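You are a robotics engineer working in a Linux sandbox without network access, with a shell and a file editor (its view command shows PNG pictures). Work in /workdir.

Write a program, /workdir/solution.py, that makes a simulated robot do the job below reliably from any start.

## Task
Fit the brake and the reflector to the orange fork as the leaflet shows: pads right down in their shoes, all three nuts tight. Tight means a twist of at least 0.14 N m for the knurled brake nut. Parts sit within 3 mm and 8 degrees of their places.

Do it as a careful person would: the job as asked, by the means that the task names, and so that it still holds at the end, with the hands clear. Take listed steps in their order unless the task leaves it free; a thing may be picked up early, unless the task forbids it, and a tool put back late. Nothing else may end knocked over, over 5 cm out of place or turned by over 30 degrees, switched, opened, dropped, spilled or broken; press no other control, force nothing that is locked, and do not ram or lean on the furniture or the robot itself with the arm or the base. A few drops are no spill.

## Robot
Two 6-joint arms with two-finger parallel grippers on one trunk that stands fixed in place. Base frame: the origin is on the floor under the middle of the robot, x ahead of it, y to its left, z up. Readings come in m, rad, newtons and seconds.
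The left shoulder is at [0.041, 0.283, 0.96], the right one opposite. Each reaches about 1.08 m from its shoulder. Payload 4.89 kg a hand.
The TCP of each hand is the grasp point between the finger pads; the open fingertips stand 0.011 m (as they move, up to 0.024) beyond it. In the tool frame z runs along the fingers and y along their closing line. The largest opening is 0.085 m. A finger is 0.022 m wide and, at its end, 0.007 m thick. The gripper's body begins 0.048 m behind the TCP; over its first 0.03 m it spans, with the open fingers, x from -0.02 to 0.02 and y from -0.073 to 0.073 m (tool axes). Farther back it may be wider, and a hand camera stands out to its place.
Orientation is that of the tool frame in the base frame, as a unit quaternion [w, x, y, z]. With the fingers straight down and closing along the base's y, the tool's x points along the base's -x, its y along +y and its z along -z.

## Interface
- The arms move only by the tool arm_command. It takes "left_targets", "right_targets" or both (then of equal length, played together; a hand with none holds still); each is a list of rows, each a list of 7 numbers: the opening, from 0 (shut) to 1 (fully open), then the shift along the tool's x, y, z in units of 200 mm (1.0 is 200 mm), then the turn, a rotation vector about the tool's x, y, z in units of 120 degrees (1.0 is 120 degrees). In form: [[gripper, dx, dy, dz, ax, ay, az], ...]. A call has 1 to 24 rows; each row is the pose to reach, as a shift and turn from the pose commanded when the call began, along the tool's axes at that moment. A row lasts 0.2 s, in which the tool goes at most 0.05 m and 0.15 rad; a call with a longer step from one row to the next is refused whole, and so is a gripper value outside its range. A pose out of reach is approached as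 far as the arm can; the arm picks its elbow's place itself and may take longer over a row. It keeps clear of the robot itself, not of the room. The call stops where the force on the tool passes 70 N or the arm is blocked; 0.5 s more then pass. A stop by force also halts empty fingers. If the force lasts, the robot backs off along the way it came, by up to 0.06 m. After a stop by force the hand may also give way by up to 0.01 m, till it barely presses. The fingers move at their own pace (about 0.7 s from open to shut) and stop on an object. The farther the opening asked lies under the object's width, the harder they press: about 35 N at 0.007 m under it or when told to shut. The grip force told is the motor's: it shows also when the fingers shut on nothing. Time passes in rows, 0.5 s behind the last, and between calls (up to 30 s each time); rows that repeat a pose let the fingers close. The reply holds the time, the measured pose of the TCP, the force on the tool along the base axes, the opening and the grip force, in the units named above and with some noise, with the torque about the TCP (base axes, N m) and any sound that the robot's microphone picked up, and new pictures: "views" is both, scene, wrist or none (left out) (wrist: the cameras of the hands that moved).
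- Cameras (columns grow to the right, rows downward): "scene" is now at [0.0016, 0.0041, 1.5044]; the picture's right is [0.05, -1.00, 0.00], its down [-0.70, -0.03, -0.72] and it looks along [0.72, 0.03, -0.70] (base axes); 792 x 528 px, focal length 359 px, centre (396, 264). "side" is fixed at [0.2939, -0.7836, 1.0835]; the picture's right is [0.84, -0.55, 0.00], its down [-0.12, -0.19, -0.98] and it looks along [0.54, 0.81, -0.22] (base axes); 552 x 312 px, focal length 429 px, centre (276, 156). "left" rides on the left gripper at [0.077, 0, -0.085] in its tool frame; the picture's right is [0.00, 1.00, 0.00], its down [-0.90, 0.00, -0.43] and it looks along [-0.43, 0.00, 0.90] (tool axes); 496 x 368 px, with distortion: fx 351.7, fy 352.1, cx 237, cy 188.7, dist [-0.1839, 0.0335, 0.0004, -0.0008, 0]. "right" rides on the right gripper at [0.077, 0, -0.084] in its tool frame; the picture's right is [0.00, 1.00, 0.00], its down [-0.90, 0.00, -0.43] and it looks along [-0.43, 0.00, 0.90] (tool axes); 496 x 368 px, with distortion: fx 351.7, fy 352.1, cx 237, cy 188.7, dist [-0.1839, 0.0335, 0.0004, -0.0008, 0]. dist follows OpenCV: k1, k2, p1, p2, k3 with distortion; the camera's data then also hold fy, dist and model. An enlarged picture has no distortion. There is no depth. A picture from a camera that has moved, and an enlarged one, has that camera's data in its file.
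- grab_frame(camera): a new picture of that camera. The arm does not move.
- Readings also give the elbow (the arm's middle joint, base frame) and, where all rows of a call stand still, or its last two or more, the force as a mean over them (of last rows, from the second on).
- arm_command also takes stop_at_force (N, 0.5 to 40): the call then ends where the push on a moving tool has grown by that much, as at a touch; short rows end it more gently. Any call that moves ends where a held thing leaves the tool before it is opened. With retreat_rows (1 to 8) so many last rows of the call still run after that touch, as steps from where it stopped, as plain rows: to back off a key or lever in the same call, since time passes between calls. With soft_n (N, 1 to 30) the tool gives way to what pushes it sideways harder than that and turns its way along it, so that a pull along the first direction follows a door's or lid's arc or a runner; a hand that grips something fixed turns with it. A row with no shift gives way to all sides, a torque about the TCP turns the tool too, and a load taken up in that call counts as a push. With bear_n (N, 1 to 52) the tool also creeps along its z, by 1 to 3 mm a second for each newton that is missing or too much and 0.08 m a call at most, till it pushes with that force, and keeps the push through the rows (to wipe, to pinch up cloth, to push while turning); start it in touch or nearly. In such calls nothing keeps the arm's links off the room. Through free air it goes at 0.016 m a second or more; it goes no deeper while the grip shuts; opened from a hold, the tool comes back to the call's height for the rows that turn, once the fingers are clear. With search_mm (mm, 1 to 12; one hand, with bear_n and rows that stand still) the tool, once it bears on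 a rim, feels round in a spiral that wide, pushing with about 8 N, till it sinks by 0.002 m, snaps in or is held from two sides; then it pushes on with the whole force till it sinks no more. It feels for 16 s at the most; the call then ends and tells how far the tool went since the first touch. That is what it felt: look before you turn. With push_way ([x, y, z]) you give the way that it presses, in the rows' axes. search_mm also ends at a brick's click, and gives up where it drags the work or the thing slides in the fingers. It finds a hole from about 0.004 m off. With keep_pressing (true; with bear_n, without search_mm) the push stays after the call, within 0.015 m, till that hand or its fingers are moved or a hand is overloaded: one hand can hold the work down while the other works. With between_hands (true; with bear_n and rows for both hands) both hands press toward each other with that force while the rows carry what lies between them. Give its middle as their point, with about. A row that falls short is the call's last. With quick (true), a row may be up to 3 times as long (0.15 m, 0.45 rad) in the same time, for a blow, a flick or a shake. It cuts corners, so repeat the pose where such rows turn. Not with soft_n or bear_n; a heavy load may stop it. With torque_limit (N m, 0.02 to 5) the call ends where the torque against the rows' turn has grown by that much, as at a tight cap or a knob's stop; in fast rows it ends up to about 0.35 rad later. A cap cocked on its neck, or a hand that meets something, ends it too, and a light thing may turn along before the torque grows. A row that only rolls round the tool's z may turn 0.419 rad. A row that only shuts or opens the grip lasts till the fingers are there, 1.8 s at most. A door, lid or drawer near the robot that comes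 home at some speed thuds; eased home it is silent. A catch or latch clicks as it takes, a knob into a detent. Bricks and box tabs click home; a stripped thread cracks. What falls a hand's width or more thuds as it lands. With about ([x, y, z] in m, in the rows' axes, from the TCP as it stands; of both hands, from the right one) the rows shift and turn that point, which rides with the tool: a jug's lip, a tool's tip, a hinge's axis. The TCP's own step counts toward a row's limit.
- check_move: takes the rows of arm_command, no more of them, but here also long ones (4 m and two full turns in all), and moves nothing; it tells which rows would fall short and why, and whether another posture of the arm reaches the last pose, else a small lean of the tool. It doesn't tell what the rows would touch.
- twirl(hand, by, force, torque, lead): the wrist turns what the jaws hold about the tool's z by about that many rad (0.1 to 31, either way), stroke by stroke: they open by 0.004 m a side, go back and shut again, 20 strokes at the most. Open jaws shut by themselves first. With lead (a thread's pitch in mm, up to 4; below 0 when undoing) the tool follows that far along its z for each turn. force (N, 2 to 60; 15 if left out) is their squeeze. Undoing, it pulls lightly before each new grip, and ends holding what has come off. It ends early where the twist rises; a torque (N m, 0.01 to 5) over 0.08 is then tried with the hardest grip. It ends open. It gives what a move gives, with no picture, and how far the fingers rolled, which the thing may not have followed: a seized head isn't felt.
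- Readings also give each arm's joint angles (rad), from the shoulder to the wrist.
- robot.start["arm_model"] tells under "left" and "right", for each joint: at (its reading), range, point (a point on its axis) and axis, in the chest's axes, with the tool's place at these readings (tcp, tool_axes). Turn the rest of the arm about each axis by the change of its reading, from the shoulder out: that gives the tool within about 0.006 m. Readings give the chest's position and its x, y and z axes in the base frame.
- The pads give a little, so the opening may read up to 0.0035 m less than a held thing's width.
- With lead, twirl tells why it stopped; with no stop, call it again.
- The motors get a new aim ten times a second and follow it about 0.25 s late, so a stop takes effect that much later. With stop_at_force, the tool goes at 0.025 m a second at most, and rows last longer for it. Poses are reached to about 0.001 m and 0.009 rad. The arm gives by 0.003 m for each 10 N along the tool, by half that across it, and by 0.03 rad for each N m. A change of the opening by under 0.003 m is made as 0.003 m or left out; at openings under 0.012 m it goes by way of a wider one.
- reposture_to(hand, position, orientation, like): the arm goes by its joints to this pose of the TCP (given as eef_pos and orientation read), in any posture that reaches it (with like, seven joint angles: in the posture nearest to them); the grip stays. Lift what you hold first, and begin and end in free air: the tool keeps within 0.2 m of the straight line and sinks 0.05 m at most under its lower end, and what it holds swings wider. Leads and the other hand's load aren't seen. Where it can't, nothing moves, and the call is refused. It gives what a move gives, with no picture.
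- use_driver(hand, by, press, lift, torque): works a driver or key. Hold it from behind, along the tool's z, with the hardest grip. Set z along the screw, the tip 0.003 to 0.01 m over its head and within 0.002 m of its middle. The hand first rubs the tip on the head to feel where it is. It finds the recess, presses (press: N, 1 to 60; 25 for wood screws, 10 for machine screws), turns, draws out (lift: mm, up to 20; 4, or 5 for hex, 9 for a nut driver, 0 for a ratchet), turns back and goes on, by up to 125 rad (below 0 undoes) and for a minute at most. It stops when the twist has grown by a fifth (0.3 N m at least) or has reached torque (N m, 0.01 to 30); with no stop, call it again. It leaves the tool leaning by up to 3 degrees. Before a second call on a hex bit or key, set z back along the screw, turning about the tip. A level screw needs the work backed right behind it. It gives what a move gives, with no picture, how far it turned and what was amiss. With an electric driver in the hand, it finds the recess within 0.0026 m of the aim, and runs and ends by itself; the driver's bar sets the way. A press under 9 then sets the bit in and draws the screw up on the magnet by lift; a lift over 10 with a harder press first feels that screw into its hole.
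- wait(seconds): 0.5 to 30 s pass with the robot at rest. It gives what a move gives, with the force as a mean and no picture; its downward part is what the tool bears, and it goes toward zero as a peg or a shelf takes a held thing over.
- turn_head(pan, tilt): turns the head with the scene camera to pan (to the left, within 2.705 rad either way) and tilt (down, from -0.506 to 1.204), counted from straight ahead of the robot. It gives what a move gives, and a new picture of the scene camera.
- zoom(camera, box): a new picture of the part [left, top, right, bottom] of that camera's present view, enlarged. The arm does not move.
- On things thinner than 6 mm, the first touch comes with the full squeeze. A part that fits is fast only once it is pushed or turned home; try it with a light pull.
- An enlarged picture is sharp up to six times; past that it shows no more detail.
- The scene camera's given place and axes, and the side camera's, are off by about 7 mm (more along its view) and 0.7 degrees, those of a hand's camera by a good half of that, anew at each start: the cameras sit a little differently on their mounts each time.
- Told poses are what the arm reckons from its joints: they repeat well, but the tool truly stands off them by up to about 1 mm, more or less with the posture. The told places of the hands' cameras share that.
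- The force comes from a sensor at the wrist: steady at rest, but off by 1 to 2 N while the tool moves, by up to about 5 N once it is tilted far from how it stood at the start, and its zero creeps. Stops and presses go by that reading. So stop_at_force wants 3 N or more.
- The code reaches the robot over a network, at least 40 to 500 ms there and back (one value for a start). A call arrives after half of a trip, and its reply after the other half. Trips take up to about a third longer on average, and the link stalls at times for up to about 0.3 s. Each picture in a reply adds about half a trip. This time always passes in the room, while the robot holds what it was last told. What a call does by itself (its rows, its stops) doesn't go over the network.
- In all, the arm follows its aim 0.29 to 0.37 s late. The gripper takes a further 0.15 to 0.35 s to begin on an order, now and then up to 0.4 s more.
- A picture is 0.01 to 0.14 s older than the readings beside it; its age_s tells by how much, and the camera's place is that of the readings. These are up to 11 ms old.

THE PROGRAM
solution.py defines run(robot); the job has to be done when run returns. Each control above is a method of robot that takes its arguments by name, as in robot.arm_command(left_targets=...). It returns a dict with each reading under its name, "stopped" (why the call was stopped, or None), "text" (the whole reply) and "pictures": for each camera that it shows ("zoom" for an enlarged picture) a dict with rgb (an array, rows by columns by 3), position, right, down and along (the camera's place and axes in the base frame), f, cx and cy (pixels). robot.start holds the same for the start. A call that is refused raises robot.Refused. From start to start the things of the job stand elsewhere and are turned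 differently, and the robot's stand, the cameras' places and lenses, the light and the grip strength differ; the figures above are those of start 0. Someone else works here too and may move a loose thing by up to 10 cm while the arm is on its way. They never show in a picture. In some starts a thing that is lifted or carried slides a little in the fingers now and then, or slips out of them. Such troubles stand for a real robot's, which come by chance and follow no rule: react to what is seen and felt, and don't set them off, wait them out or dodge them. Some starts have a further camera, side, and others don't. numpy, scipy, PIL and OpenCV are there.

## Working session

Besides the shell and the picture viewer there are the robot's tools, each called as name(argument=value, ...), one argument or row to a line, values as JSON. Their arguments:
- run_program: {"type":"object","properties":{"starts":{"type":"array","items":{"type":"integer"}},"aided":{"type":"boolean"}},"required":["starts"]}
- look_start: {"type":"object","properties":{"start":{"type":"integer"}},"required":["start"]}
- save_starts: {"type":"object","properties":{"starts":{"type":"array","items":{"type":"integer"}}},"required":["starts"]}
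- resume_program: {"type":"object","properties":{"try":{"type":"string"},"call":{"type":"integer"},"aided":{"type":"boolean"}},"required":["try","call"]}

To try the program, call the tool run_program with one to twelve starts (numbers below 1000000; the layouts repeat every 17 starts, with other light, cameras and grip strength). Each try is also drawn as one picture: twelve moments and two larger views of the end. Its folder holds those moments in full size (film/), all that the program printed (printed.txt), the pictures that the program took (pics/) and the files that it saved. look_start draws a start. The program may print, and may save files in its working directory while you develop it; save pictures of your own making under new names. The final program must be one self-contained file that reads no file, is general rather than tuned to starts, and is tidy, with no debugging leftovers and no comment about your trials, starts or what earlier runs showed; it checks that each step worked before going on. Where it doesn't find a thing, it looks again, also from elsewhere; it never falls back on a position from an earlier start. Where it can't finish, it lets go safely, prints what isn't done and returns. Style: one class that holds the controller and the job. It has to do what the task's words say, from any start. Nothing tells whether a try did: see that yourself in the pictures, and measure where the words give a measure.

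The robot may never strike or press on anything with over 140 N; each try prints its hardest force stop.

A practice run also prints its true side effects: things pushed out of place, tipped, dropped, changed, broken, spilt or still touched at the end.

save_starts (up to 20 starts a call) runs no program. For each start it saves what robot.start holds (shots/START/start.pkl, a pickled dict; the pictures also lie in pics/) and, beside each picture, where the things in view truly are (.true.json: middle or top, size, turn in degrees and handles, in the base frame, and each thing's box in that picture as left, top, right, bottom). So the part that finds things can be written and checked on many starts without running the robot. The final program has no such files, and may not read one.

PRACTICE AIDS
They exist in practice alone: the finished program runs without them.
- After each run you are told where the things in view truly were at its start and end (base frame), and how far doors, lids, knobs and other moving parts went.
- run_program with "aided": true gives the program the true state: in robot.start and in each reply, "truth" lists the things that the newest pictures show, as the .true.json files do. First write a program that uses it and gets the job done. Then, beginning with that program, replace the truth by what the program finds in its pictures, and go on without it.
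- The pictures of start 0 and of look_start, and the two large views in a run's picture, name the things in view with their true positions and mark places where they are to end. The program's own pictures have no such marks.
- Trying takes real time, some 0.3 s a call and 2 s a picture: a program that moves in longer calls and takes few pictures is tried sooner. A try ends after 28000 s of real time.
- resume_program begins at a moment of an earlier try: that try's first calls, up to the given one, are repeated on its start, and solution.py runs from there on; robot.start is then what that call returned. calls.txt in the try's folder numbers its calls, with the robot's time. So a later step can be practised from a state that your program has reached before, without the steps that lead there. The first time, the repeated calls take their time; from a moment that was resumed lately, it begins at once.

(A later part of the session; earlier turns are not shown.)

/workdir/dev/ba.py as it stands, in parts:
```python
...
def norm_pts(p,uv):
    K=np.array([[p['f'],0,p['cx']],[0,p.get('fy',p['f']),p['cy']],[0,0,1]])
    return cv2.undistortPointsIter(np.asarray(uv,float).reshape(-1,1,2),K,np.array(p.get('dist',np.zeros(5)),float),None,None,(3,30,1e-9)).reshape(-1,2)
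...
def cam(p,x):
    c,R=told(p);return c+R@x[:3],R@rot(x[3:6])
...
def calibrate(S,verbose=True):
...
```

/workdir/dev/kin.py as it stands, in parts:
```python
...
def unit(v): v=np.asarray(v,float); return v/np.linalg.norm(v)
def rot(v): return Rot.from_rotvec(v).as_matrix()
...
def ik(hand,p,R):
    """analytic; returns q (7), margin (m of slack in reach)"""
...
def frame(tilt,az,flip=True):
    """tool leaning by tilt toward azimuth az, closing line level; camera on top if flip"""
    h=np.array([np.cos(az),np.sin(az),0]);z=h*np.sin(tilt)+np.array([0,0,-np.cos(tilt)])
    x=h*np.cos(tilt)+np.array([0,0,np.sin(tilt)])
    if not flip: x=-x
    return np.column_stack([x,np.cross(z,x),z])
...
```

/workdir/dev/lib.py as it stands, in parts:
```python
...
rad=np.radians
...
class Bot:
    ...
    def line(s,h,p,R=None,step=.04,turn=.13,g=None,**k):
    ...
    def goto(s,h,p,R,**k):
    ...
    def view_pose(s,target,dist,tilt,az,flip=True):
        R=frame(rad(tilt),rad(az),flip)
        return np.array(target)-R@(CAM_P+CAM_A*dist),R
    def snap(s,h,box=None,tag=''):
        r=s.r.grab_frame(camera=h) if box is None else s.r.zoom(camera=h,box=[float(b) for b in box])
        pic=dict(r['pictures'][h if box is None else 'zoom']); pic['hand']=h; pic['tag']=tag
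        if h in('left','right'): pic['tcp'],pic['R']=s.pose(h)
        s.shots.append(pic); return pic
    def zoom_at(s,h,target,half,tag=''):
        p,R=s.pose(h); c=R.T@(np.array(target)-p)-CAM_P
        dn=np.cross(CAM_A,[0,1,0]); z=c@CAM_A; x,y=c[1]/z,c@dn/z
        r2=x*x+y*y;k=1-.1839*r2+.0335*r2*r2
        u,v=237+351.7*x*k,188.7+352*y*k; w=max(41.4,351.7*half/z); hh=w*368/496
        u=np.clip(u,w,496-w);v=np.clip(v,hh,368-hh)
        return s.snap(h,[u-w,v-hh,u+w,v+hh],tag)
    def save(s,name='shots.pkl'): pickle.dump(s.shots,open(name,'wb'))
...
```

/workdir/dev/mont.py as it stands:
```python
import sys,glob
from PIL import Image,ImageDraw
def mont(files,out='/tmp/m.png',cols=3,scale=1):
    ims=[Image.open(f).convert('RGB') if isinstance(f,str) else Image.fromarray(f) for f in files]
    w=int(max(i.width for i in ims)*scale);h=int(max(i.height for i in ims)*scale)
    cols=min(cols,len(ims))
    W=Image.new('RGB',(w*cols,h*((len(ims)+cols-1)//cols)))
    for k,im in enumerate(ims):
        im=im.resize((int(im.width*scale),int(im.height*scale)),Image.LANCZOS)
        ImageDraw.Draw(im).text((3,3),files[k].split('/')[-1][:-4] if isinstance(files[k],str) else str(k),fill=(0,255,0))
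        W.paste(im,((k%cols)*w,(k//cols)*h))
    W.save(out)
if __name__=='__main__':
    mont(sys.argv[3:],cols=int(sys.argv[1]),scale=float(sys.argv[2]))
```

```bash
cd /workdir; python3 - <<'E'
import sys,pickle;sys.path.insert(0,'dev')
from mont import mont
ims=[]
for s in (2,3,4,5,6,7,12,14):
    S=pickle.load(open(f'runs/005_start{s}/shots.pkl','rb'))
    for n in('cradle brake arm','clamp brake arm'):
        L=[p['rgb'] for p in S if p['tag']==n]
        if (s,n[:2]) in [(2,'cl'),(3,'cl'),(4,'cr'),(5,'cl'),(6,'cr'),(7,'cr'),(7,'cl'),(12,'cr'),(12,'cl'),(14,'cr'),(14,'cl'),(2,'cr')]: ims+=[L[0],L[2]]; print(s,n,end=' | ')
mont(ims,cols=6,scale=.68)
E
```

```text
2 cradle brake arm | 2 clamp brake arm | 3 clamp brake arm | 4 cradle brake arm | 5 clamp brake arm | 6 cradle brake arm | 7 cradle brake arm | 7 clamp brake arm | 12 cradle brake arm | 12 clamp brake arm | 14 cradle brake arm | 14 clamp brake arm | 
```

View /tmp/m.png

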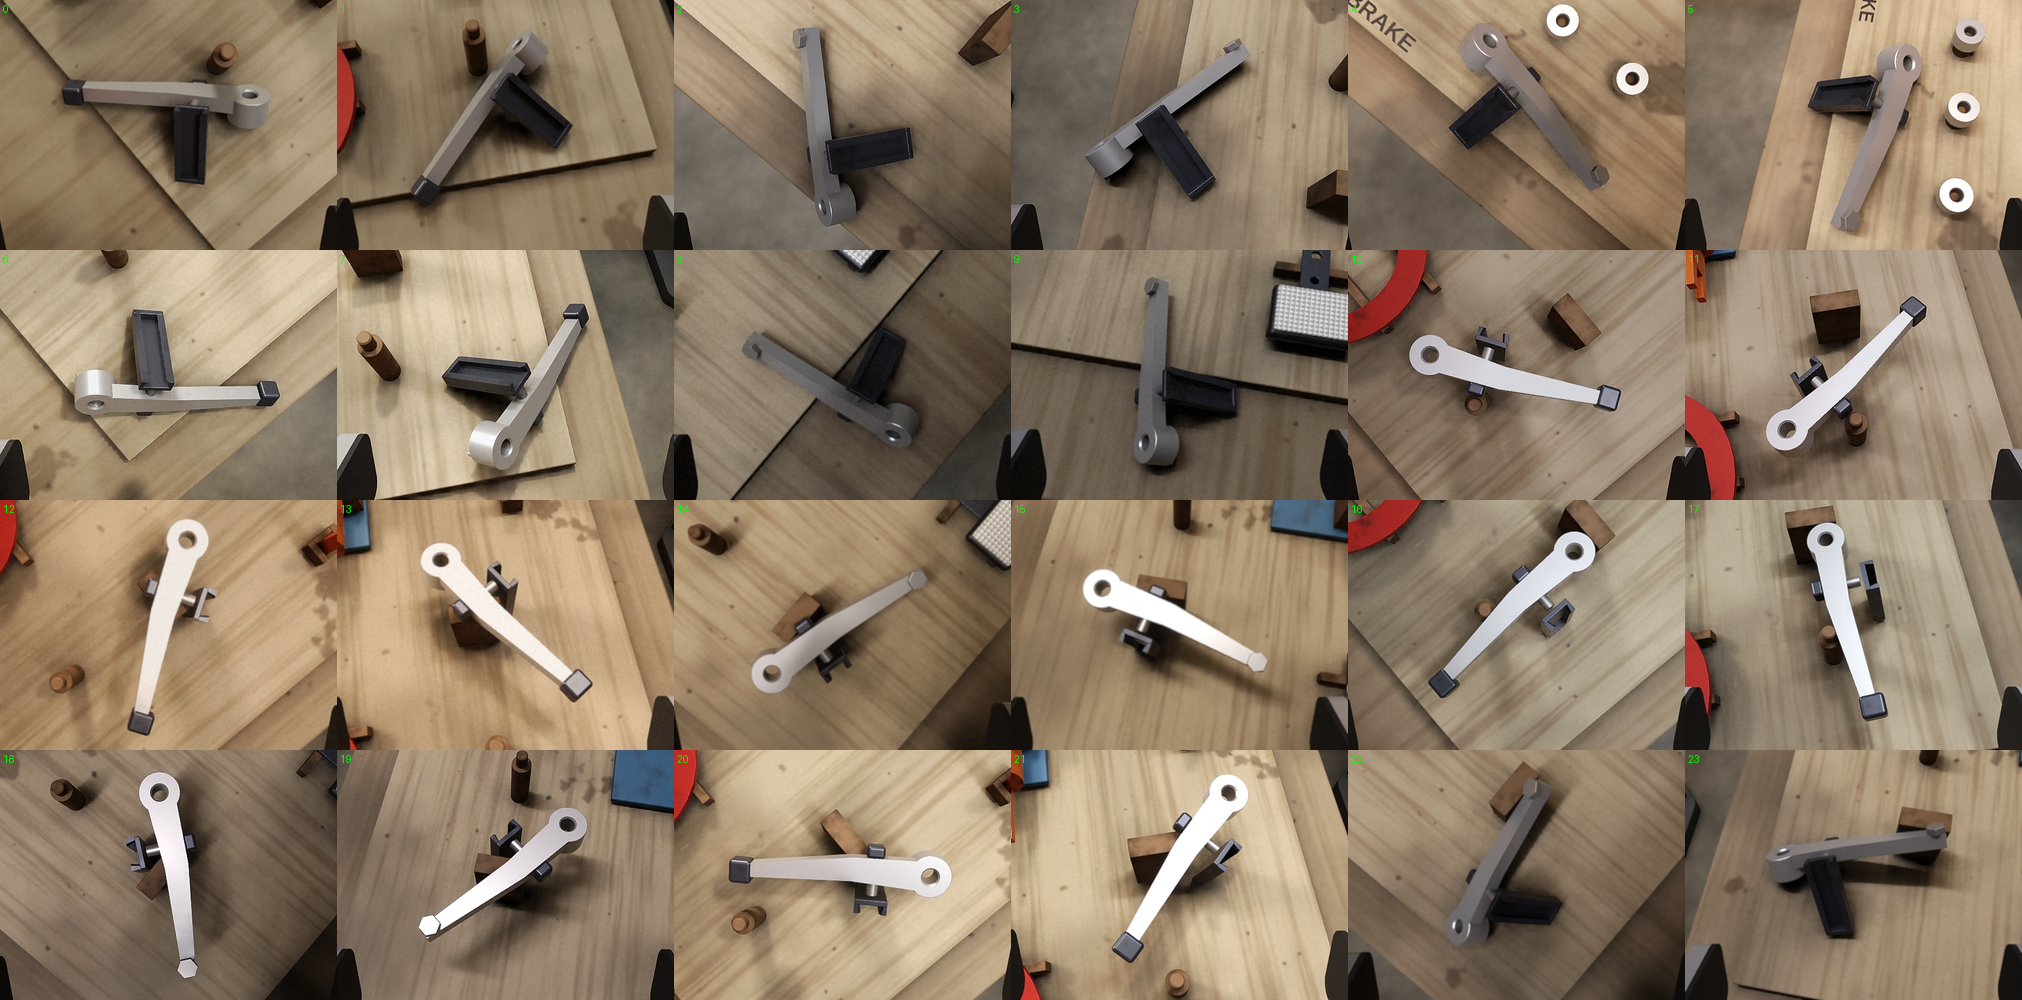

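```bash
cd /workdir/dev; cat > meas.py <<'E'
import numpy as np,cv2,pickle,os
from ba import *
from mont import mont
def load(run,hand):
    S=[p for p in pickle.load(open(f'/workdir/runs/{run}/shots.pkl','rb')) if p['hand']==hand]
    f=f'/workdir/runs/{run}/cal_{hand}.npy'
    if not os.path.exists(f): np.save(f,calibrate(S))
    x=np.load(f)
    for p in S: p['c'],p['Rc']=cam(p,x)
    return S
def proj(p,P):
    q=(np.asarray(P,float)-p['c'])@p['Rc']; x=q[...,:2]/q[...,2:]
    if 'dist' in p and np.any(p['dist']):
        k1,k2,p1,p2,_=p['dist'];r2=(x**2).sum(-1,keepdims=True);x=x*(1+k1*r2+k2*r2*r2)
    return x*[p['f'],p.get('fy',p['f'])]+[p['cx']-.5,p['cy']-.5]
def ray(p,uv):
    d=p['Rc']@np.r_[norm_pts(p,np.array(uv)+.5)[0],1];return d/np.linalg.norm(d)
def tri(obs):
    A=np.zeros((3,3));b=np.zeros(3)
    for p,uv in obs:
        d=ray(p,uv);M=np.eye(3)-np.outer(d,d);A+=M;b+=M@p['c']
    return np.linalg.solve(A,b)
def rect(p,o,ex,ey,xr,yr,ppm=8,grid=5,gain=1):
    xs=np.arange(xr[0],xr[1],1/ppm);ys=np.arange(yr[1],yr[0],-1/ppm)
    P=np.asarray(o)+xs[None,:,None]*np.asarray(ex)/1000+ys[:,None,None]*np.asarray(ey)/1000
    uv=proj(p,P).astype('f4');im=cv2.remap(p['rgb'],uv[...,0],uv[...,1],cv2.INTER_CUBIC)
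    im=(255*(im/255.)**(1/gain)).astype('u1')
    ov=im.copy()
    for x in range(int(np.ceil(xr[0]/grid))*grid,int(xr[1])+1,grid):
        u=int(round((x-xr[0])*ppm));cv2.line(ov,(u,0),(u,im.shape[0]),(0,255,255),1)
        if x%(2*grid)==0: cv2.putText(im,str(x),(u+1,im.shape[0]-4),0,.4,(0,255,0));cv2.putText(ov,str(x),(u+1,im.shape[0]-4),0,.4,(0,255,0))
    for y in range(int(np.ceil(yr[0]/grid))*grid,int(yr[1])+1,grid):
        v=int(round((yr[1]-y)*ppm));cv2.line(ov,(0,v),(im.shape[1],v),(0,255,255),1)
        if y%(2*grid)==0: cv2.putText(im,str(y),(1,v-2),0,.4,(0,255,0));cv2.putText(ov,str(y),(1,v-2),0,.4,(0,255,0))
    return cv2.addWeighted(im,.7,ov,.3,0)
E
python3 - <<'E'
from meas import *
for s in (2,3,4,5,6,7,12,14):
    for h in('left','right'):
        print(s,h,end=' '); load(f'005_start{s}',h)
load('004_start0','left');load('003_start0','right')
E
```

```text
2 left n 328 x [ 2.67 -0.48  4.42] [-0.141 -0.039  0.163] med 0.2643794265025464
[ 0  1  0  0  0 15 18  4  2  0  1  0  2 25 87 37  6  3  0  3]
2 right n 217 x [-4.23 -1.31  6.94] [-0.385 -0.172 -0.402] med 0.18583221062015626
[ 0  0  0  0  6  8  0  0  0  1  1  1  4 25 90 13  4  3  0  0]
3 left n 378 x [ 1.69  2.9  -9.12] [ 0.136 -0.338  0.238] med 0.3943255668872951
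[ 0  0  0  0  0  2  0  1  0  1  3  3 12 49 91 16  9  6  1  1]
3 right n 312 x [-0.19  0.25  2.43] [-0.078 -0.006  0.545] med 0.14248907788416057
[  0   0   0   0   4   3   0   0   0   0   0   3   6  64 178   5   1   0
   0   0]
4 left n 268 x [-3.74  1.73  0.5 ] [-0.764  0.123 -0.054] med 0.32827270810120873
[ 0  0  0  1  2 14  3  2  1  0  1  4 13 62 39 11  4  2  0  0]
4 right n 249 x [-2.18 -0.3   5.17] [-0.209  0.254  0.206] med 0.2113308135829078
[  0   0   0   0   0   0   0   1   3   1   2   3  26 104  18   8   1   1
   2   2]
5 left n 250 x [0.27 4.88 6.38] [-0.28  -0.16   0.207] med 0.2754930335357988
[ 0  0  0  0  0  1  2  1  1  1  0  1  5 17 72 38  3  0  0  1]
5 right n 335 x [-2.43  3.85 -2.53] [-0.269  0.259  0.242] med 0.32056090013062
[ 0  1  1  1 11  9  0  0  2  0  2 10 22 62 15  6  6  3  0  1]
6 left n 305 x [ 2.75  0.68 -1.24] [ 0.354 -0.363  0.176] med 0.20484652465735617
[ 0  0  0  0  1  1  1  0  1  0  2  1  7 79 98 20  2  0  1  0]
6 right n 220 x [-0.83  1.51 -9.34] [-0.089  0.132  0.383] med 0.35710136330969366
[ 1  0  0  0  0  0  0  1  0  1  1  3  8 15 43 24  2  1  2  2]
7 left n 378 x [2.67 2.94 6.  ] [0.524 0.193 0.311] med 0.2803627855169858
[ 0  0  1  0  3  1  3  1  0  0  3  7 27 68 99 19  5  0  1  1]
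7 right n 254 x [ 1.91 -1.18 -3.85] [-0.165  0.247 -0.104] med 0.2667301873599102
[ 0  0  0  1  0  0  0  0  0  2  0  3 18 57 55 14  1  2  1  0]
12 left n 367 x [1.49 2.64 3.47] [-0.074 -0.177  0.074] med 0.17804028784024573
[  0   0   0   0   0   7   0   2   2   0   0   1   5  20 110  99  10   4
   0   2]
12 right n 410 x [-1.29  0.27  2.46] [ 0.062  0.304 -0.065] med 0.2237356342235045
[  0   0   0   0   0   2   0   0   0   0   2   3   5  87 185  34   5   6
   2   0]
14 left n 428 x [2.26 4.9  7.09] [-0.17  -0.017 -0.541] med 0.1996299305550186
[  0   0   0   0   0   0   2   0   0   2   0   2   6  49 147  84  17   3
   0   2]
14 right n 243 x [-3.92 -0.95 -1.96] [-0.345  0.104 -0.138] med 0.20415754067484004
[  0   0   0   0   3   8   2   1   0   1   0   1   3  26 106  19   2   0
   1   0]Traceback (most recent call last):
  File "<stdin>", line 5, in <module>
  File "/workdir/dev/meas.py", line 5, in load
    S=[p for p in pickle.load(open(f'/workdir/runs/{run}/shots.pkl','rb')) if p['hand']==hand]
                              ~~~~^^^^^^^^^^^^^^^^^^^^^^^^^^^^^^^^^^^^^^^
FileNotFoundError: [Errno 2] No such file or directory: '/workdir/runs/004_start0/shots.pkl'
```

```bash
cd /workdir/dev; python3 - <<'E'
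from meas import *
S=[p for p in load('005_start12','right') if p['tag']!='wide']
k=496/337
# hub top centre, tip bolt top centre in views 0 and 2
hub=tri([(S[0],(159*k,(792-750)*k)),(S[2],((568-337)*k,(824-750)*k))])
tip=tri([(S[0],(187*k,(968-750)*k)),(S[2],((430-337)*k,(926-750)*k))])
print(hub,tip,np.linalg.norm(hub-tip))
ex=unit((tip-hub)*[1,1,0]);ey=np.cross([0,0,1],ex)
ims=[rect(S[i],hub,ex,ey,(-15,115),(-32,18),ppm=12,gain=1.3) for i in(0,2)]
mont(ims,cols=1)
E
```

```text
[ 0.8343671  -0.26763271  0.79405696] [ 0.77073621 -0.34106626  0.79954688] 0.09732171476882732
```

View /tmp/m.png

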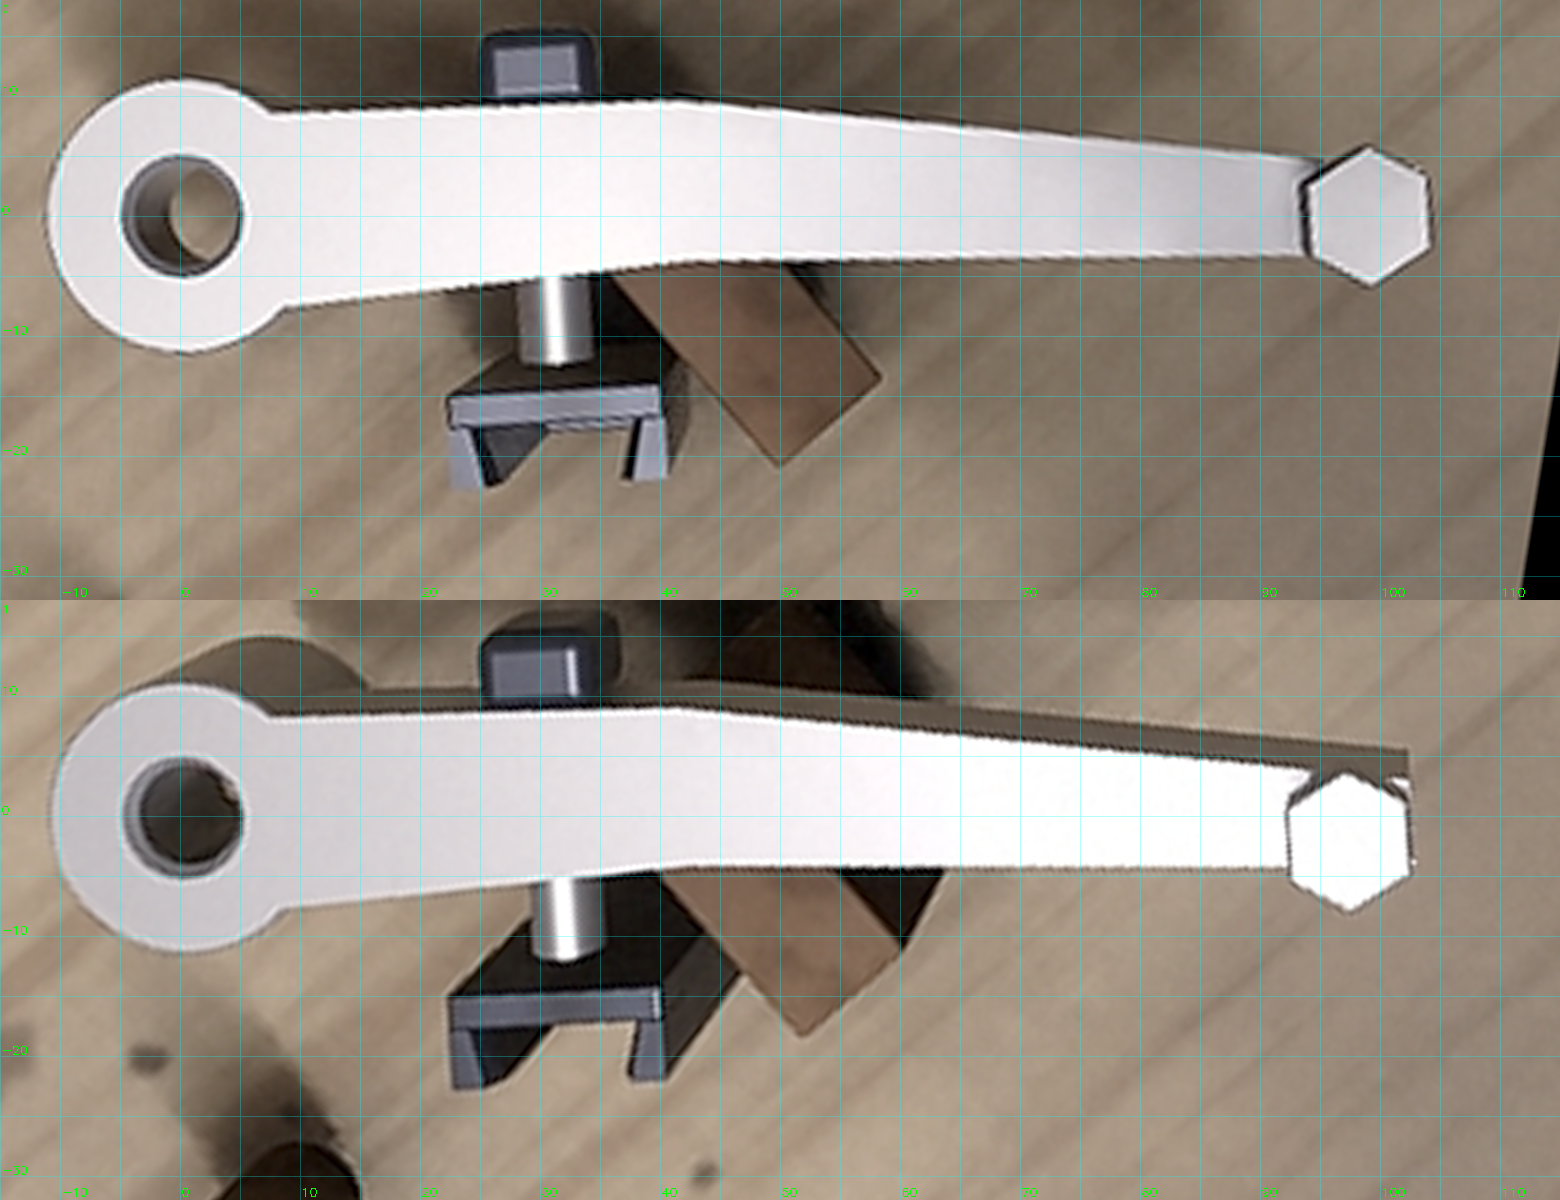

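```bash
cd /workdir; cat > solution.py <<'E'
import sys; sys.path.insert(0,'/workdir/dev')
from lib import *
def run(robot):
    b=Bot(robot)
    def tour(h,L):
        for name,tgt,half,views in L:
            for d,t,a in views:
                p,R=b.view_pose(tgt,d,t,a)
                try: b.goto(h,p,R)
                except AssertionError as e: print('skip',name,e); continue
                b.snap(h,[0,0,496,368],'wide')
                if isinstance(half,list):
                    for nm,tt,hf in half: b.zoom_at(h,tt,hf,nm)
                else: b.zoom_at(h,tgt,half,name)
    h='left'
    small=[('pad1',(.71,.13,.785),.03),('pad2',(.71,.085,.785),.03),('washer',(.70,.03,.75),.02),('sleeve',(.755,.03,.755),.02)]
    tour(h,[('booster',(.885,.309,.756),.09,[(.22,25,-30),(.22,55,-30)]),
            ('cradle',(.73,.344,.752),.07,[(.22,25,-90),(.24,55,-25),(.24,55,-100),(.22,-15,-90),(.22,-20,20)]),
            ('small',(.71,.08,.77),small,[(.21,25,-90),(.25,70,-40),(.23,55,25)]),
            ('nut',(.725,-.085,.757),.02,[(.17,25,-70),(.25,70,-40)]),
            ('boss',(.885,-.035,.82),[('near',(.843,-.035,.825),.035),('far',(.927,-.035,.825),.035),('post',(.885,-.13,.82),.06)],[(.2,25,-60),(.22,70,-40),(.22,55,0)])])
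    for box in ([100,0,340,178],[250,0,490,178]): b.snap(h,box,'leaf')
    b.goto(h,(.55,.35,1.05),frame(rad(20),rad(-45)))
    h='right'
    tour(h,[('crown',(.885,-.19,.81),.05,[(.2,25,45),(.24,70,40),(.22,55,-15)]),('refl',(.885,-.393,.755),.06,[(.2,25,45),(.26,70,30),(.22,50,90)]),('rest',(.74,-.31,.77),.08,[(.22,25,45),(.26,70,30)])])
    p,R=b.view_pose((1.06,-.06,.80),.25,70,35); b.goto(h,p,R); b.snap(h,[0,0,496,368],'leaf')
    b.zoom_at(h,(1.04,-.16,.77),.08,'leaf');b.zoom_at(h,(1.04,-.01,.77),.08,'leaf')
    b.save()
E
```

```text
(no output)
```

run_program(
  starts=[0],
  aided=true,
)

```text
start 0: the program ran to its end; ended at 184 s after 105 calls; force stops 0; side effects: none; picture: runs/006_start0/film.png
truly, at the start (base frame, m): cradle brake arm middle [0.73, 0.344, 0.743], turned 16.0 degrees; clamp brake arm middle [0.689, -0.214, 0.745], turned -92.0 degrees; brake pad middle [0.71, 0.13, 0.769], turned -90.0 degrees; boss washer middle [0.7, 0.03, 0.752], turned -90.0 degrees; booster sleeve middle [0.755, 0.03, 0.757], turned -90.0 degrees; brake pad middle [0.71, 0.085, 0.769], turned -90.0 degrees; boss washer middle [0.7, -0.018, 0.752], turned -90.0 degrees; booster sleeve middle [0.755, -0.018, 0.757], turned -90.0 degrees; brake booster middle [0.885, 0.309, 0.753], turned -90.0 degrees; white reflector middle [0.885, -0.393, 0.754], turned -90.0 degrees; knurled brake nut middle [0.725, -0.085, 0.756], turned -90.0 degrees; knurled brake nut middle [0.725, -0.135, 0.756], turned -90.0 degrees; knurled brake nut middle [0.726, -0.185, 0.756], turned -83.0 degrees
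truly, at the end (base frame, m): cradle brake arm middle [0.73, 0.344, 0.743], turned 16.0 degrees; clamp brake arm middle [0.689, -0.214, 0.745], turned -92.0 degrees; brake pad middle [0.71, 0.13, 0.769], turned -90.0 degrees; boss washer middle [0.7, 0.03, 0.752], turned -90.0 degrees; booster sleeve middle [0.755, 0.03, 0.757], turned -90.0 degrees; brake pad middle [0.71, 0.085, 0.769], turned -90.0 degrees; boss washer middle [0.7, -0.018, 0.752], turned -90.0 degrees; booster sleeve middle [0.755, -0.018, 0.757], turned -90.0 degrees; brake booster middle [0.885, 0.309, 0.753], turned -90.0 degrees; white reflector middle [0.885, -0.393, 0.754], turned -90.0 degrees; knurled brake nut middle [0.725, -0.085, 0.756], turned -90.0 degrees; knurled brake nut middle [0.725, -0.135, 0.756], turned -90.0 degrees; knurled brake nut middle [0.726, -0.185, 0.756], turned -83.0 degrees; fork jig middle [0.885, -0.038, 0.793], turned -90.0 degrees; leaflet middle [1.146, -0.08, 0.863], turned -90.0 degrees; brake board middle [0.81, -0.035, 0.759], turned -90.0 degrees
```

```bash
cd /workdir/dev; cat ../runs/006_start0/printed.txt; python3 - <<'E'
from meas import *
L=load('006_start0','left');R=load('006_start0','right')
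ims=[p['rgb'] for t in('pad1','pad2','washer','sleeve','nut','leaf') for p in L+R if p['tag']==t]
print([p['tag'] for t in('pad1','pad2','washer','sleeve','nut','leaf') for p in L+R if p['tag']==t])
mont(ims,cols=5,scale=.8)
E
```

```text
n 2867 x [6.56 0.22 0.63] [ 0.025 -0.221 -0.091] med 0.3634531287170104
[  0   1   3  22  51  23   0   4   0   1   6  18 145 640 385  29  15   8
   5   7]
n 1481 x [  0.59  -0.95 -10.45] [0.053 0.034 0.313] med 0.462711445508786
[  0   0   1   3   7  19  14   8   3   0   5   6  18  65 143  33   8   8
   2   6]
['pad1', 'pad1', 'pad1', 'pad2', 'pad2', 'pad2', 'washer', 'washer', 'washer', 'sleeve', 'sleeve', 'sleeve', 'nut', 'nut', 'leaf', 'leaf', 'leaf', 'leaf', 'leaf']
```

View /tmp/m.png

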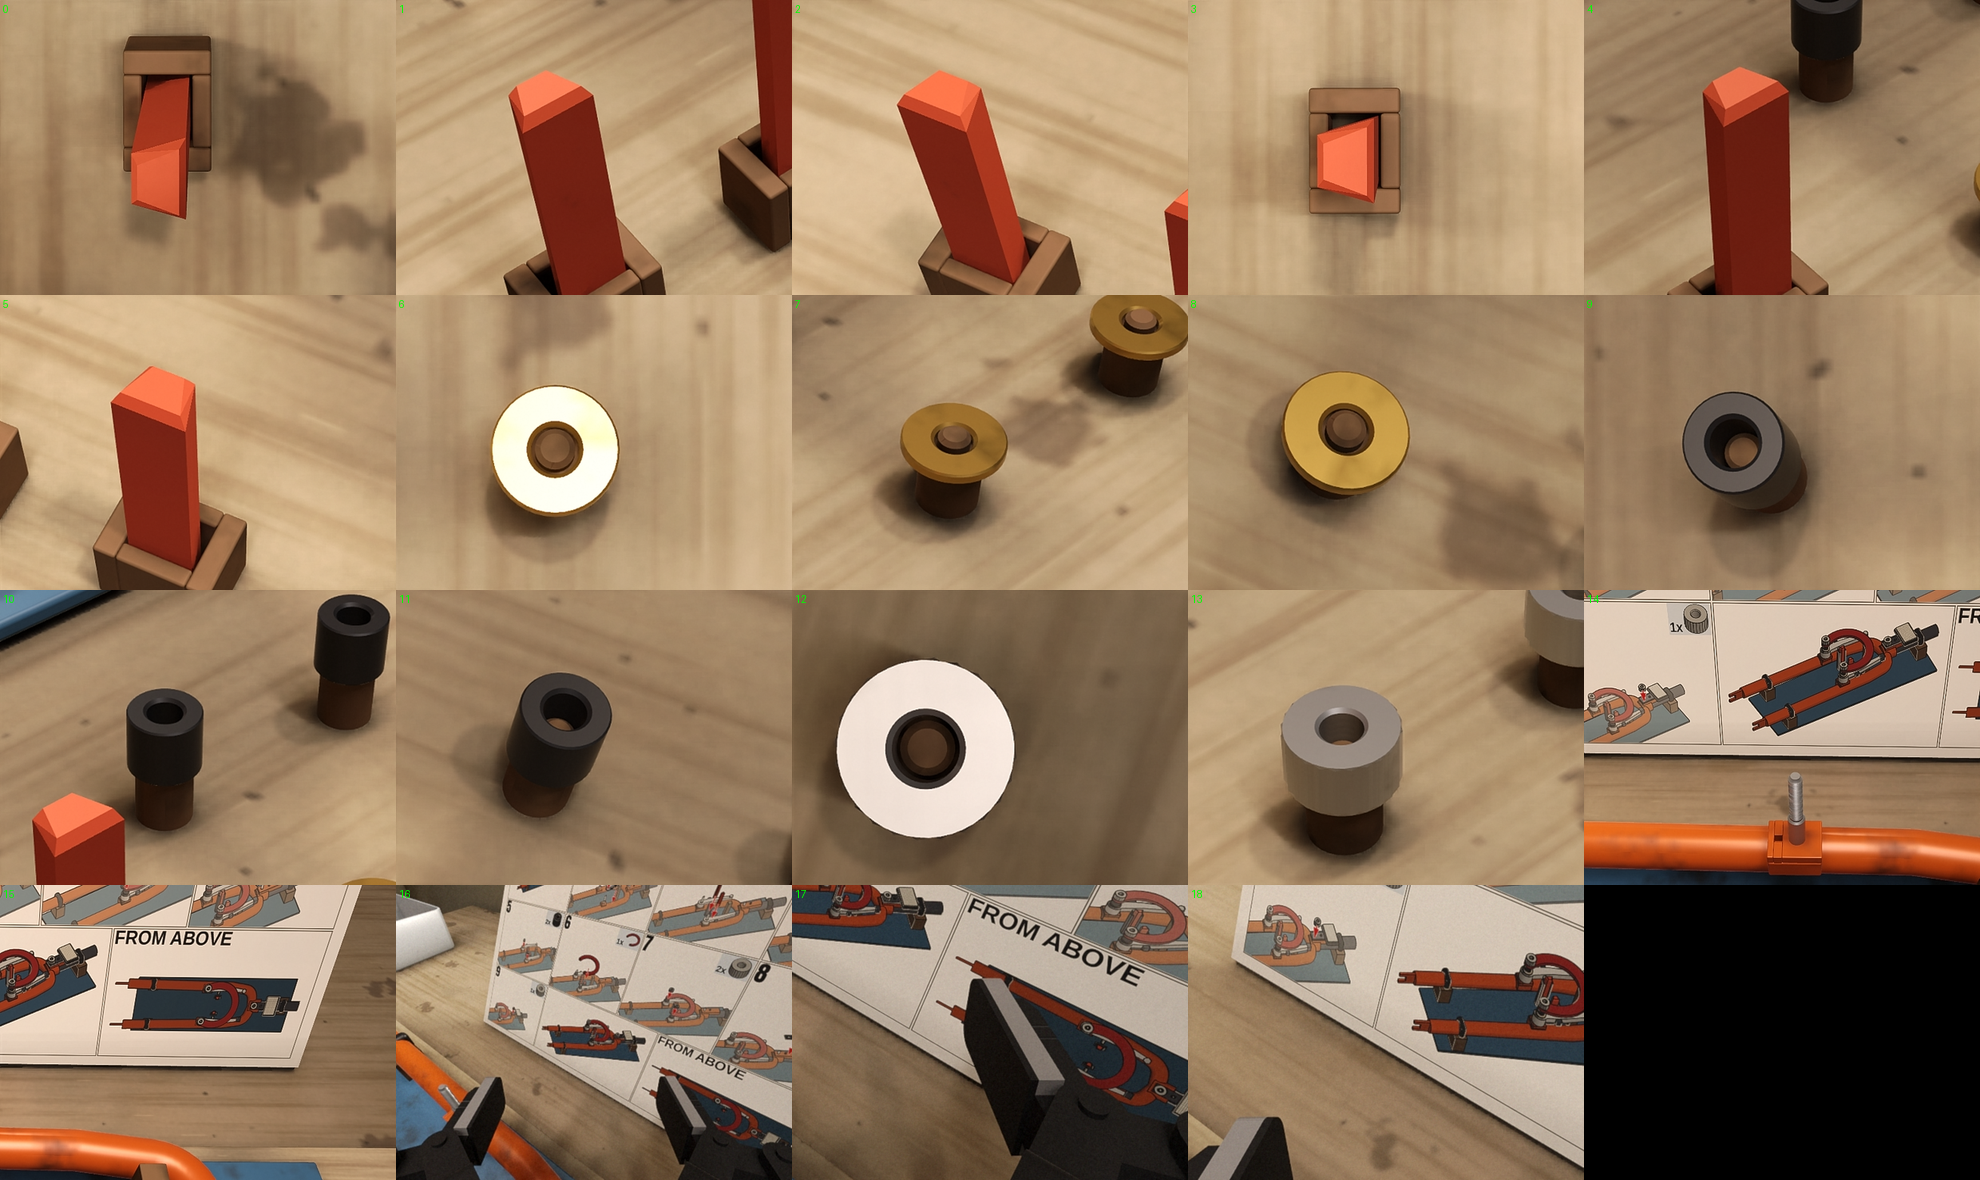

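```bash
cd /workdir/dev
cat > edge.py <<'E'
import numpy as np,cv2
from scipy.optimize import least_squares
from kin import rot,unit
def ring(x,y,r,n=32,turn=0):
    a=np.arange(n)*2*np.pi/n+turn
    return np.c_[x+r*np.cos(a),y+r*np.sin(a)]
def rectangle(x0,x1,y0,y1): return np.array([(x0,y0),(x1,y0),(x1,y1),(x0,y1)],float)
def prism(low,z0,z1,high=None,axes=(0,1,2),edges=True):
    low=np.array(low,float);high=low if high is None else np.array(high,float)
    a=np.c_[low,np.full(len(low),z0)][:,axes];b=np.c_[high,np.full(len(low),z1)][:,axes]
    return dict(a=a,b=b,edges=edges)
def rim(poly,z,closed=True):
    a=np.c_[poly,np.full(len(poly),z)]
    return dict(rim=a,closed=closed)
def build(*pieces,step=1.5,like=None):
    segs=[];solids=[]
    for k,pc in enumerate(pieces):
        if 'rim' in pc:
            a=pc['rim'];up=np.array([0,0,1.])
            segs+=[(a[i],a[(i+1)%len(a)],up,up,0,-1) for i in range(len(a)-(not pc['closed']))];continue
        a,b=pc['a'],pc['b'];n=len(a);mid=(a+b).mean(0)/2
        an,bn=np.roll(a,-1,0),np.roll(b,-1,0)
        N=np.vstack([np.cross(an-a,b-a),np.cross(a[1]-a[0],a[2]-a[1]),np.cross(b[1]-b[0],b[2]-b[1])])
        O=np.vstack([a,a[0],b[0]]);N/=np.linalg.norm(N,axis=1,keepdims=True);N*=np.sign(((O-mid)*N).sum(1))[:,None]
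        solids.append((N,(N*O).sum(1)))
        if pc['edges']:
            for i in range(n):
                me=len(solids)-1
                segs+=[(a[i],an[i],N[i],N[n],0,me),(b[i],bn[i],N[i],N[n+1],0,me),(a[i],b[i],N[i],N[i-1 if i else n-1],n>12,me)]
    A,B,N1,N2,S,own=[np.array(x) for x in zip(*segs)]
    if like is None:
        cnt=np.maximum(1,np.round(np.linalg.norm(B-A,axis=1)/step)).astype(int)
        i=np.repeat(np.arange(len(A)),cnt);t=np.concatenate([(np.arange(c)+.5)/c for c in cnt])
        P=A[i]+(B-A)[i]*t[:,None];keep=np.ones(len(i),bool)
        for k,(N,d) in enumerate(solids): keep&=(own[i]==k)|(own[i]<0)|((P@N.T-d).max(1)>.1)
        i,t=i[keep],t[keep]
    else: i,t=like['i'],like['t']
    T=(B-A)[i];T=T/np.linalg.norm(T,axis=1,keepdims=True)
    return dict(P=(A[i]+(B-A)[i]*t[:,None])/1000,T=T,N1=N1[i],N2=N2[i],S=S[i].astype(bool),solids=[(N,d/1000) for N,d in solids],i=i,t=t)
def hidden(solids,P,eye):
    out=np.zeros(len(P),bool)
    for N,d in solids:
        h=P@N.T-d+8e-5;r=(eye-P)@N.T
        with np.errstate(divide='ignore',invalid='ignore'): t=-h/r
        out|=np.where(r<0,t,0).max(1).clip(0)<np.where(r>0,t,1).min(1).clip(max=1)
    return out
def visible(m,eye):
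    f1=((eye-m['P'])*m['N1']).sum(1)>0;f2=((eye-m['P'])*m['N2']).sum(1)>0
    k=np.flatnonzero(np.where(m['S'],f1!=f2,f1|f2))
    return k[~hidden(m['solids'],m['P'][k],eye)]
def project(p,P):
    q=(P-p['c'])@p['Rc']
    return q[...,:2]/q[...,2:]*p['f']+[p['cx']-.5,p['cy']-.5]
def prep(p):
    if 'im' not in p: p['im']=cv2.GaussianBlur(np.log(p['rgb'].astype('f4')+25),(0,0),.7)
    return p['im']
def match(p,m,t,R,reach,others=()):
    """edge points of the model in picture p: indices, found pixel, normal, strength"""
    k=visible(m,R.T@(p['c']-t));P=m['P'][k]@R.T+t
    for mo,to,Ro in others:
        o=~hidden(mo['solids'],(P-to)@Ro,Ro.T@(p['c']-to));k,P=k[o],P[o]
    uv=project(p,P);d=project(p,P+m['T'][k]@R.T*1e-3)-uv;L=np.linalg.norm(d,axis=1)
    scale=p['f']/np.linalg.norm(P-p['c'],axis=1).mean()/1000 if len(P) else 1
    H,W=p['rgb'].shape[:2]
    ok=(L>.3*scale)&(uv[:,0]>3)&(uv[:,0]<W-4)&(uv[:,1]>3)&(uv[:,1]<H-4)
    k,uv,d=k[ok],uv[ok],d[ok]/L[ok,None];n=d[:,::-1]*[-1,1]
    if not len(k): return k,uv,n,np.zeros(0),scale
    w=max(reach*scale,2);s=np.arange(-np.ceil(w)-1.5,np.ceil(w)+1.6,.5)
    prof=0
    for e in(-1,0,1):
        g=(uv[:,None]+n[:,None]*s[:,None]+d[:,None]*e*max(1,.4*scale)).astype('f4')
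        prof=prof+cv2.remap(prep(p),g[...,0],g[...,1],cv2.INTER_LINEAR,borderMode=cv2.BORDER_REPLICATE)/3
    g=np.linalg.norm(prof[:,2:]-prof[:,:-2],axis=2);s=s[2:-2]
    a,b,c=g[:,:-2],g[:,1:-1],g[:,2:]
    sc=np.where((b>=a)&(b>=c),np.sqrt(b)*np.exp(-.5*(s/(.7*w))**2),0)
    j=sc.argmax(1);r=np.arange(len(j));a,b,c=a[r,j],b[r,j],c[r,j]
    off=s[j]+.25*(a-c)/np.minimum(a-2*b+c,-1e-9)
    st=np.where(sc[r,j]>0,b,0)
    return k,uv+n*np.where(st>0,off,0)[:,None],n,st,scale
def fit(S,model,t,R,reaches=(3,2,1,.6,.4),free=(0,1,2,3,4,5),shape=None,others=(),prior=None):
    """model: dict or function(shape values)->pieces"""
    t=np.array(t,float);free=list(free)
    x0=np.zeros(0) if shape is None else np.array(shape,float)
    for reach in reaches:
        m=model if shape is None else build(*model(x0))
        M=[match(p,m,t,R,reach,others) for p in S]
        def res(x):
            d=np.zeros(6);d[free]=x[:len(free)]
            mm=m if shape is None else build(*model(x0+x[len(free):]),like=m)
            Q=mm['P']@(rot(d[3:]/50)@R).T+t+d[:3]/1000
            return np.concatenate([((project(p,Q[k])-q)*n).sum(1)/sc*np.minimum(1,st/.08) for p,(k,q,n,st,sc) in zip(S,M)]+[x*.05])
        x=least_squares(res,np.zeros(len(free)+len(x0)),loss='cauchy',f_scale=reach/3,max_nfev=8,diff_step=None).x
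        d=np.zeros(6);d[free]=x[:len(free)];t=t+d[:3]/1000;R=rot(d[3:]/50)@R;x0=x0+x[len(free):]
    m=model if shape is None else build(*model(x0))
    good=[]
    for p in S:
        k,q,n,st,sc=match(p,m,t,R,.8,others)
        e=((project(p,m['P'][k]@R.T+t)-q)*n).sum(1)/sc;good.append(((abs(e)<.35)&(st>.03)).mean() if len(k) else 0)
    return t,R,x0,np.round(good,2)
def draw(p,items,up=2,crop=True):
    im=cv2.resize((255*(p['rgb']/255.)**.75).astype('u1'),None,fx=up,fy=up,interpolation=cv2.INTER_CUBIC);U=[]
    for m,t,R in items:
        k=visible(m,R.T@(p['c']-t));uv=(project(p,m['P'][k]@R.T+t)+.5)*up-.5;U.append(uv)
        for u,v in uv:
            if abs(u)+abs(v)<9999: cv2.circle(im,(int(u*16),int(v*16)),14,(0,255,0),-1,cv2.LINE_AA,4)
    if crop:
        U=np.vstack(U);a=np.maximum(U.min(0)-15,0).astype(int);b=np.maximum(U.max(0)+15,1).astype(int)
        c=im[a[1]:b[1],a[0]:b[0]]
        if c.size: im=c
    return im
E
python3 - <<'E'
from meas import *
L=load('006_start0','left');R=load('006_start0','right')
ims=[p['rgb'] for t in('near','far','post','crown','refl','rest') for p in L+R if p['tag']==t]
mont(ims,cols=6,scale=.68)
E
```

```text
(no output)
```

View /tmp/m.png

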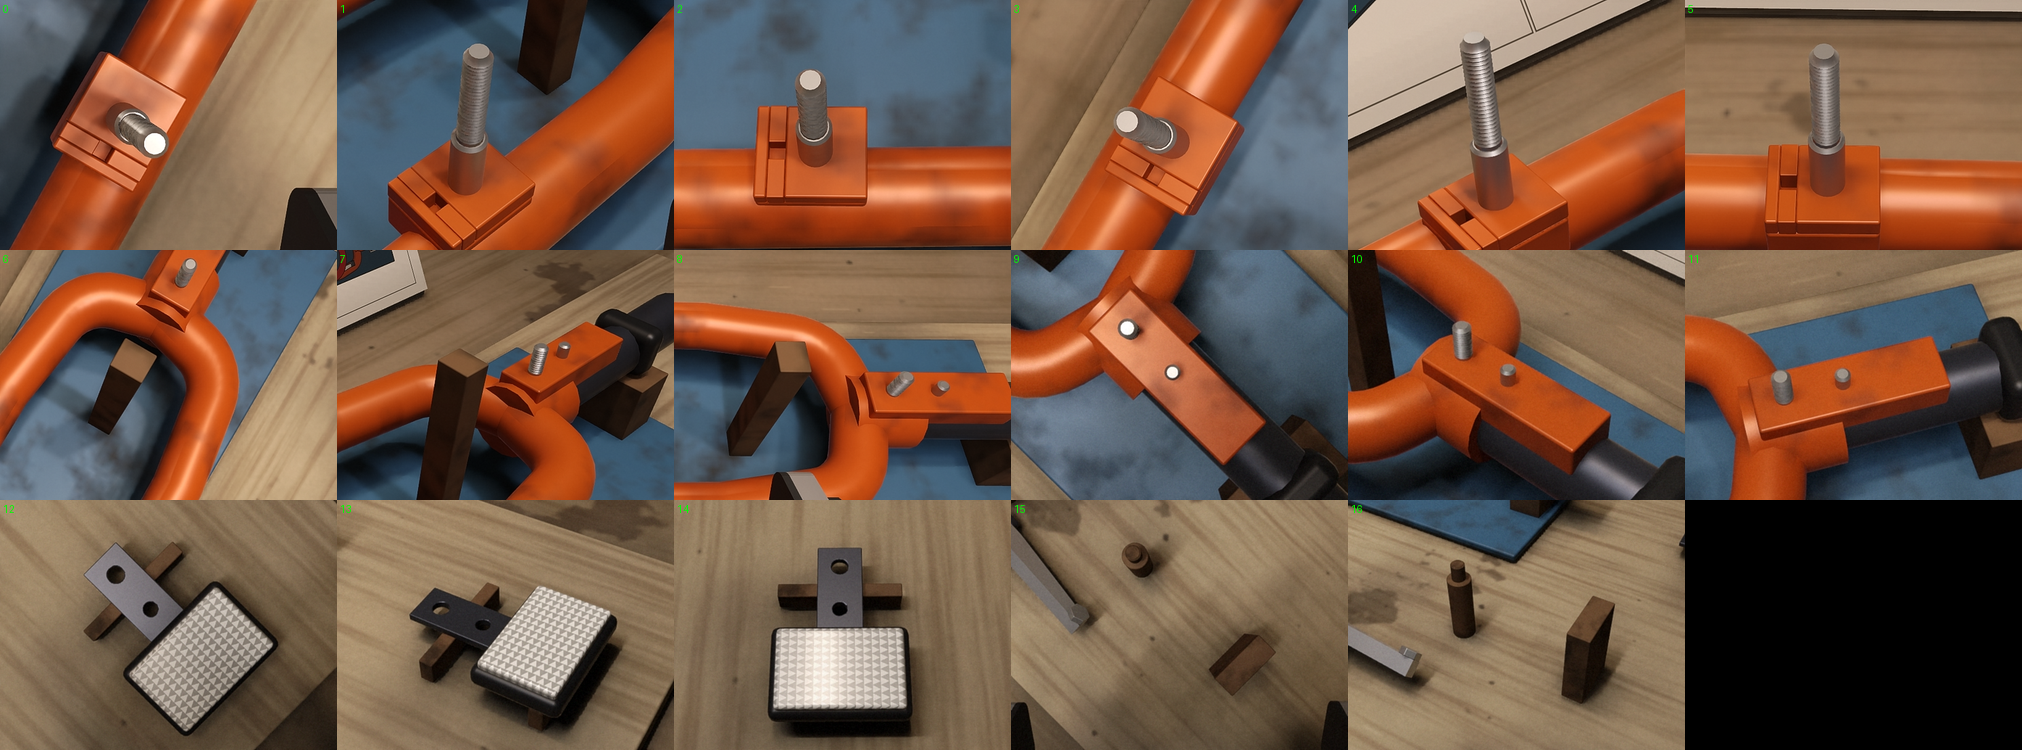

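```bash
cd /workdir/dev; python3 - <<'E'
from meas import *
L=load('006_start0','left');R=load('006_start0','right')
V=[p for t in('near','far','post','crown','refl','rest') for p in L+R if p['tag']==t]
def T(n,*o):
    P=tri([(V[i],((u-337*(i%6))/.68,(v-250*(i//6))/.68)) for i,u,v in o]); print(n,np.round([-(P[1]+.035)*1000,(P[0]-.885)*1000,(P[2]-.739)*1000],1))
T('near top',(0,154,144),(1,478,51),(2,810,79))
T('far top',(3,1127,121),(4,1474,39),(5,1824,51))
T('near plate c1',(0,185,99),(1,463,262-0),(2,867,198)) 
T('near plate (-x,+y)',(0,55,141),(1,388,186),(2,757,107))
T('near plate (+x,+y)',(0,107,53),(2,866,107))
T('near plate (+x,-y)',(0,185,99),(1,535,186),(2,867,197))
T('far slot',(3,1155,176),(4,1462,216),(5,1788,183))
T('post',(6,133,361),(7,462,362),(8,790,357))
T('crown stud',(9,1127,328),(10,1461,327),(11,1779,376))
T('crown pin',(9,1172,372),(10,1508,369),(11,1843,374))
T('crown far corner',(9,1262,423),(10,1609,412),(11,1932,337))
T('crown near corner',(9,1227,460),(10,1575,449),(11,1949,386))
T('refl hole1',(12,116,574),(13,441,608),(14,840,566))
T('refl hole2',(12,150,609),(13,483,625),(14,840,609))
T('refl tab corner',(12,112,543),(13,423,588),(14,862,548))
T('refl lens c',(12,218,586),(13,541,587),(14,903,629))
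T('refl lens c',(12,186,729),(13,553,700),(14,776,707))
T('rest post',(15,1137,553),(16,1457,565))
T('block c',(15,1247,634),(16,1597,597))
T('block c',(15,1228,694),(16,1583,644))
print([ (i,p['tag']) for i,p in enumerate(L) if p['tag'] in('booster','cradle')])
B=[p for p in L if p['tag']=='booster'][0]
Cr=[p for p in L if p['tag']=='cradle']
ims=[rect(B,(.885,.35,.756),(0,-1,0),(1,0,0),(-15,100),(-65,65),ppm=6)]
mont(ims+[Cr[2]['rgb']],cols=2)
E
```

```text
near top [ -1.8 -40.8 108.8]
far top [ -1.8  43.1 108. ]
near plate c1 [  5.7 -49.   41.5]
near plate (-x,+y) [-15.2 -30.   64.4]
near plate (+x,+y) [  9.9 -30.1  65.9]
near plate (+x,-y) [  9.9 -51.5  65. ]
far slot [-10.9  42.3  66. ]
post [79.2  1.1 95.6]
crown stud [133.5   0.4  80.9]
crown pin [152.7   0.3  74.1]
crown far corner [184.9   9.   69.2]
crown near corner [185.1  -7.9  66.9]
refl hole1 [329.7   0.5  13.3]
refl hole2 [3.487e+02 3.000e-01 1.320e+01]
refl tab corner [318.6   8.3  11.5]
refl lens c [360.8  24.1  19.7]
refl lens c [390.1 -22.4  18.1]
rest post [ 235.2 -134.    49.2]
block c [ 303.8 -121.8   47.2]
block c [ 314.1 -150.4   46.3]
[(1, 'booster'), (3, 'booster'), (5, 'cradle'), (7, 'cradle'), (9, 'cradle'), (11, 'cradle'), (13, 'cradle')]
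```

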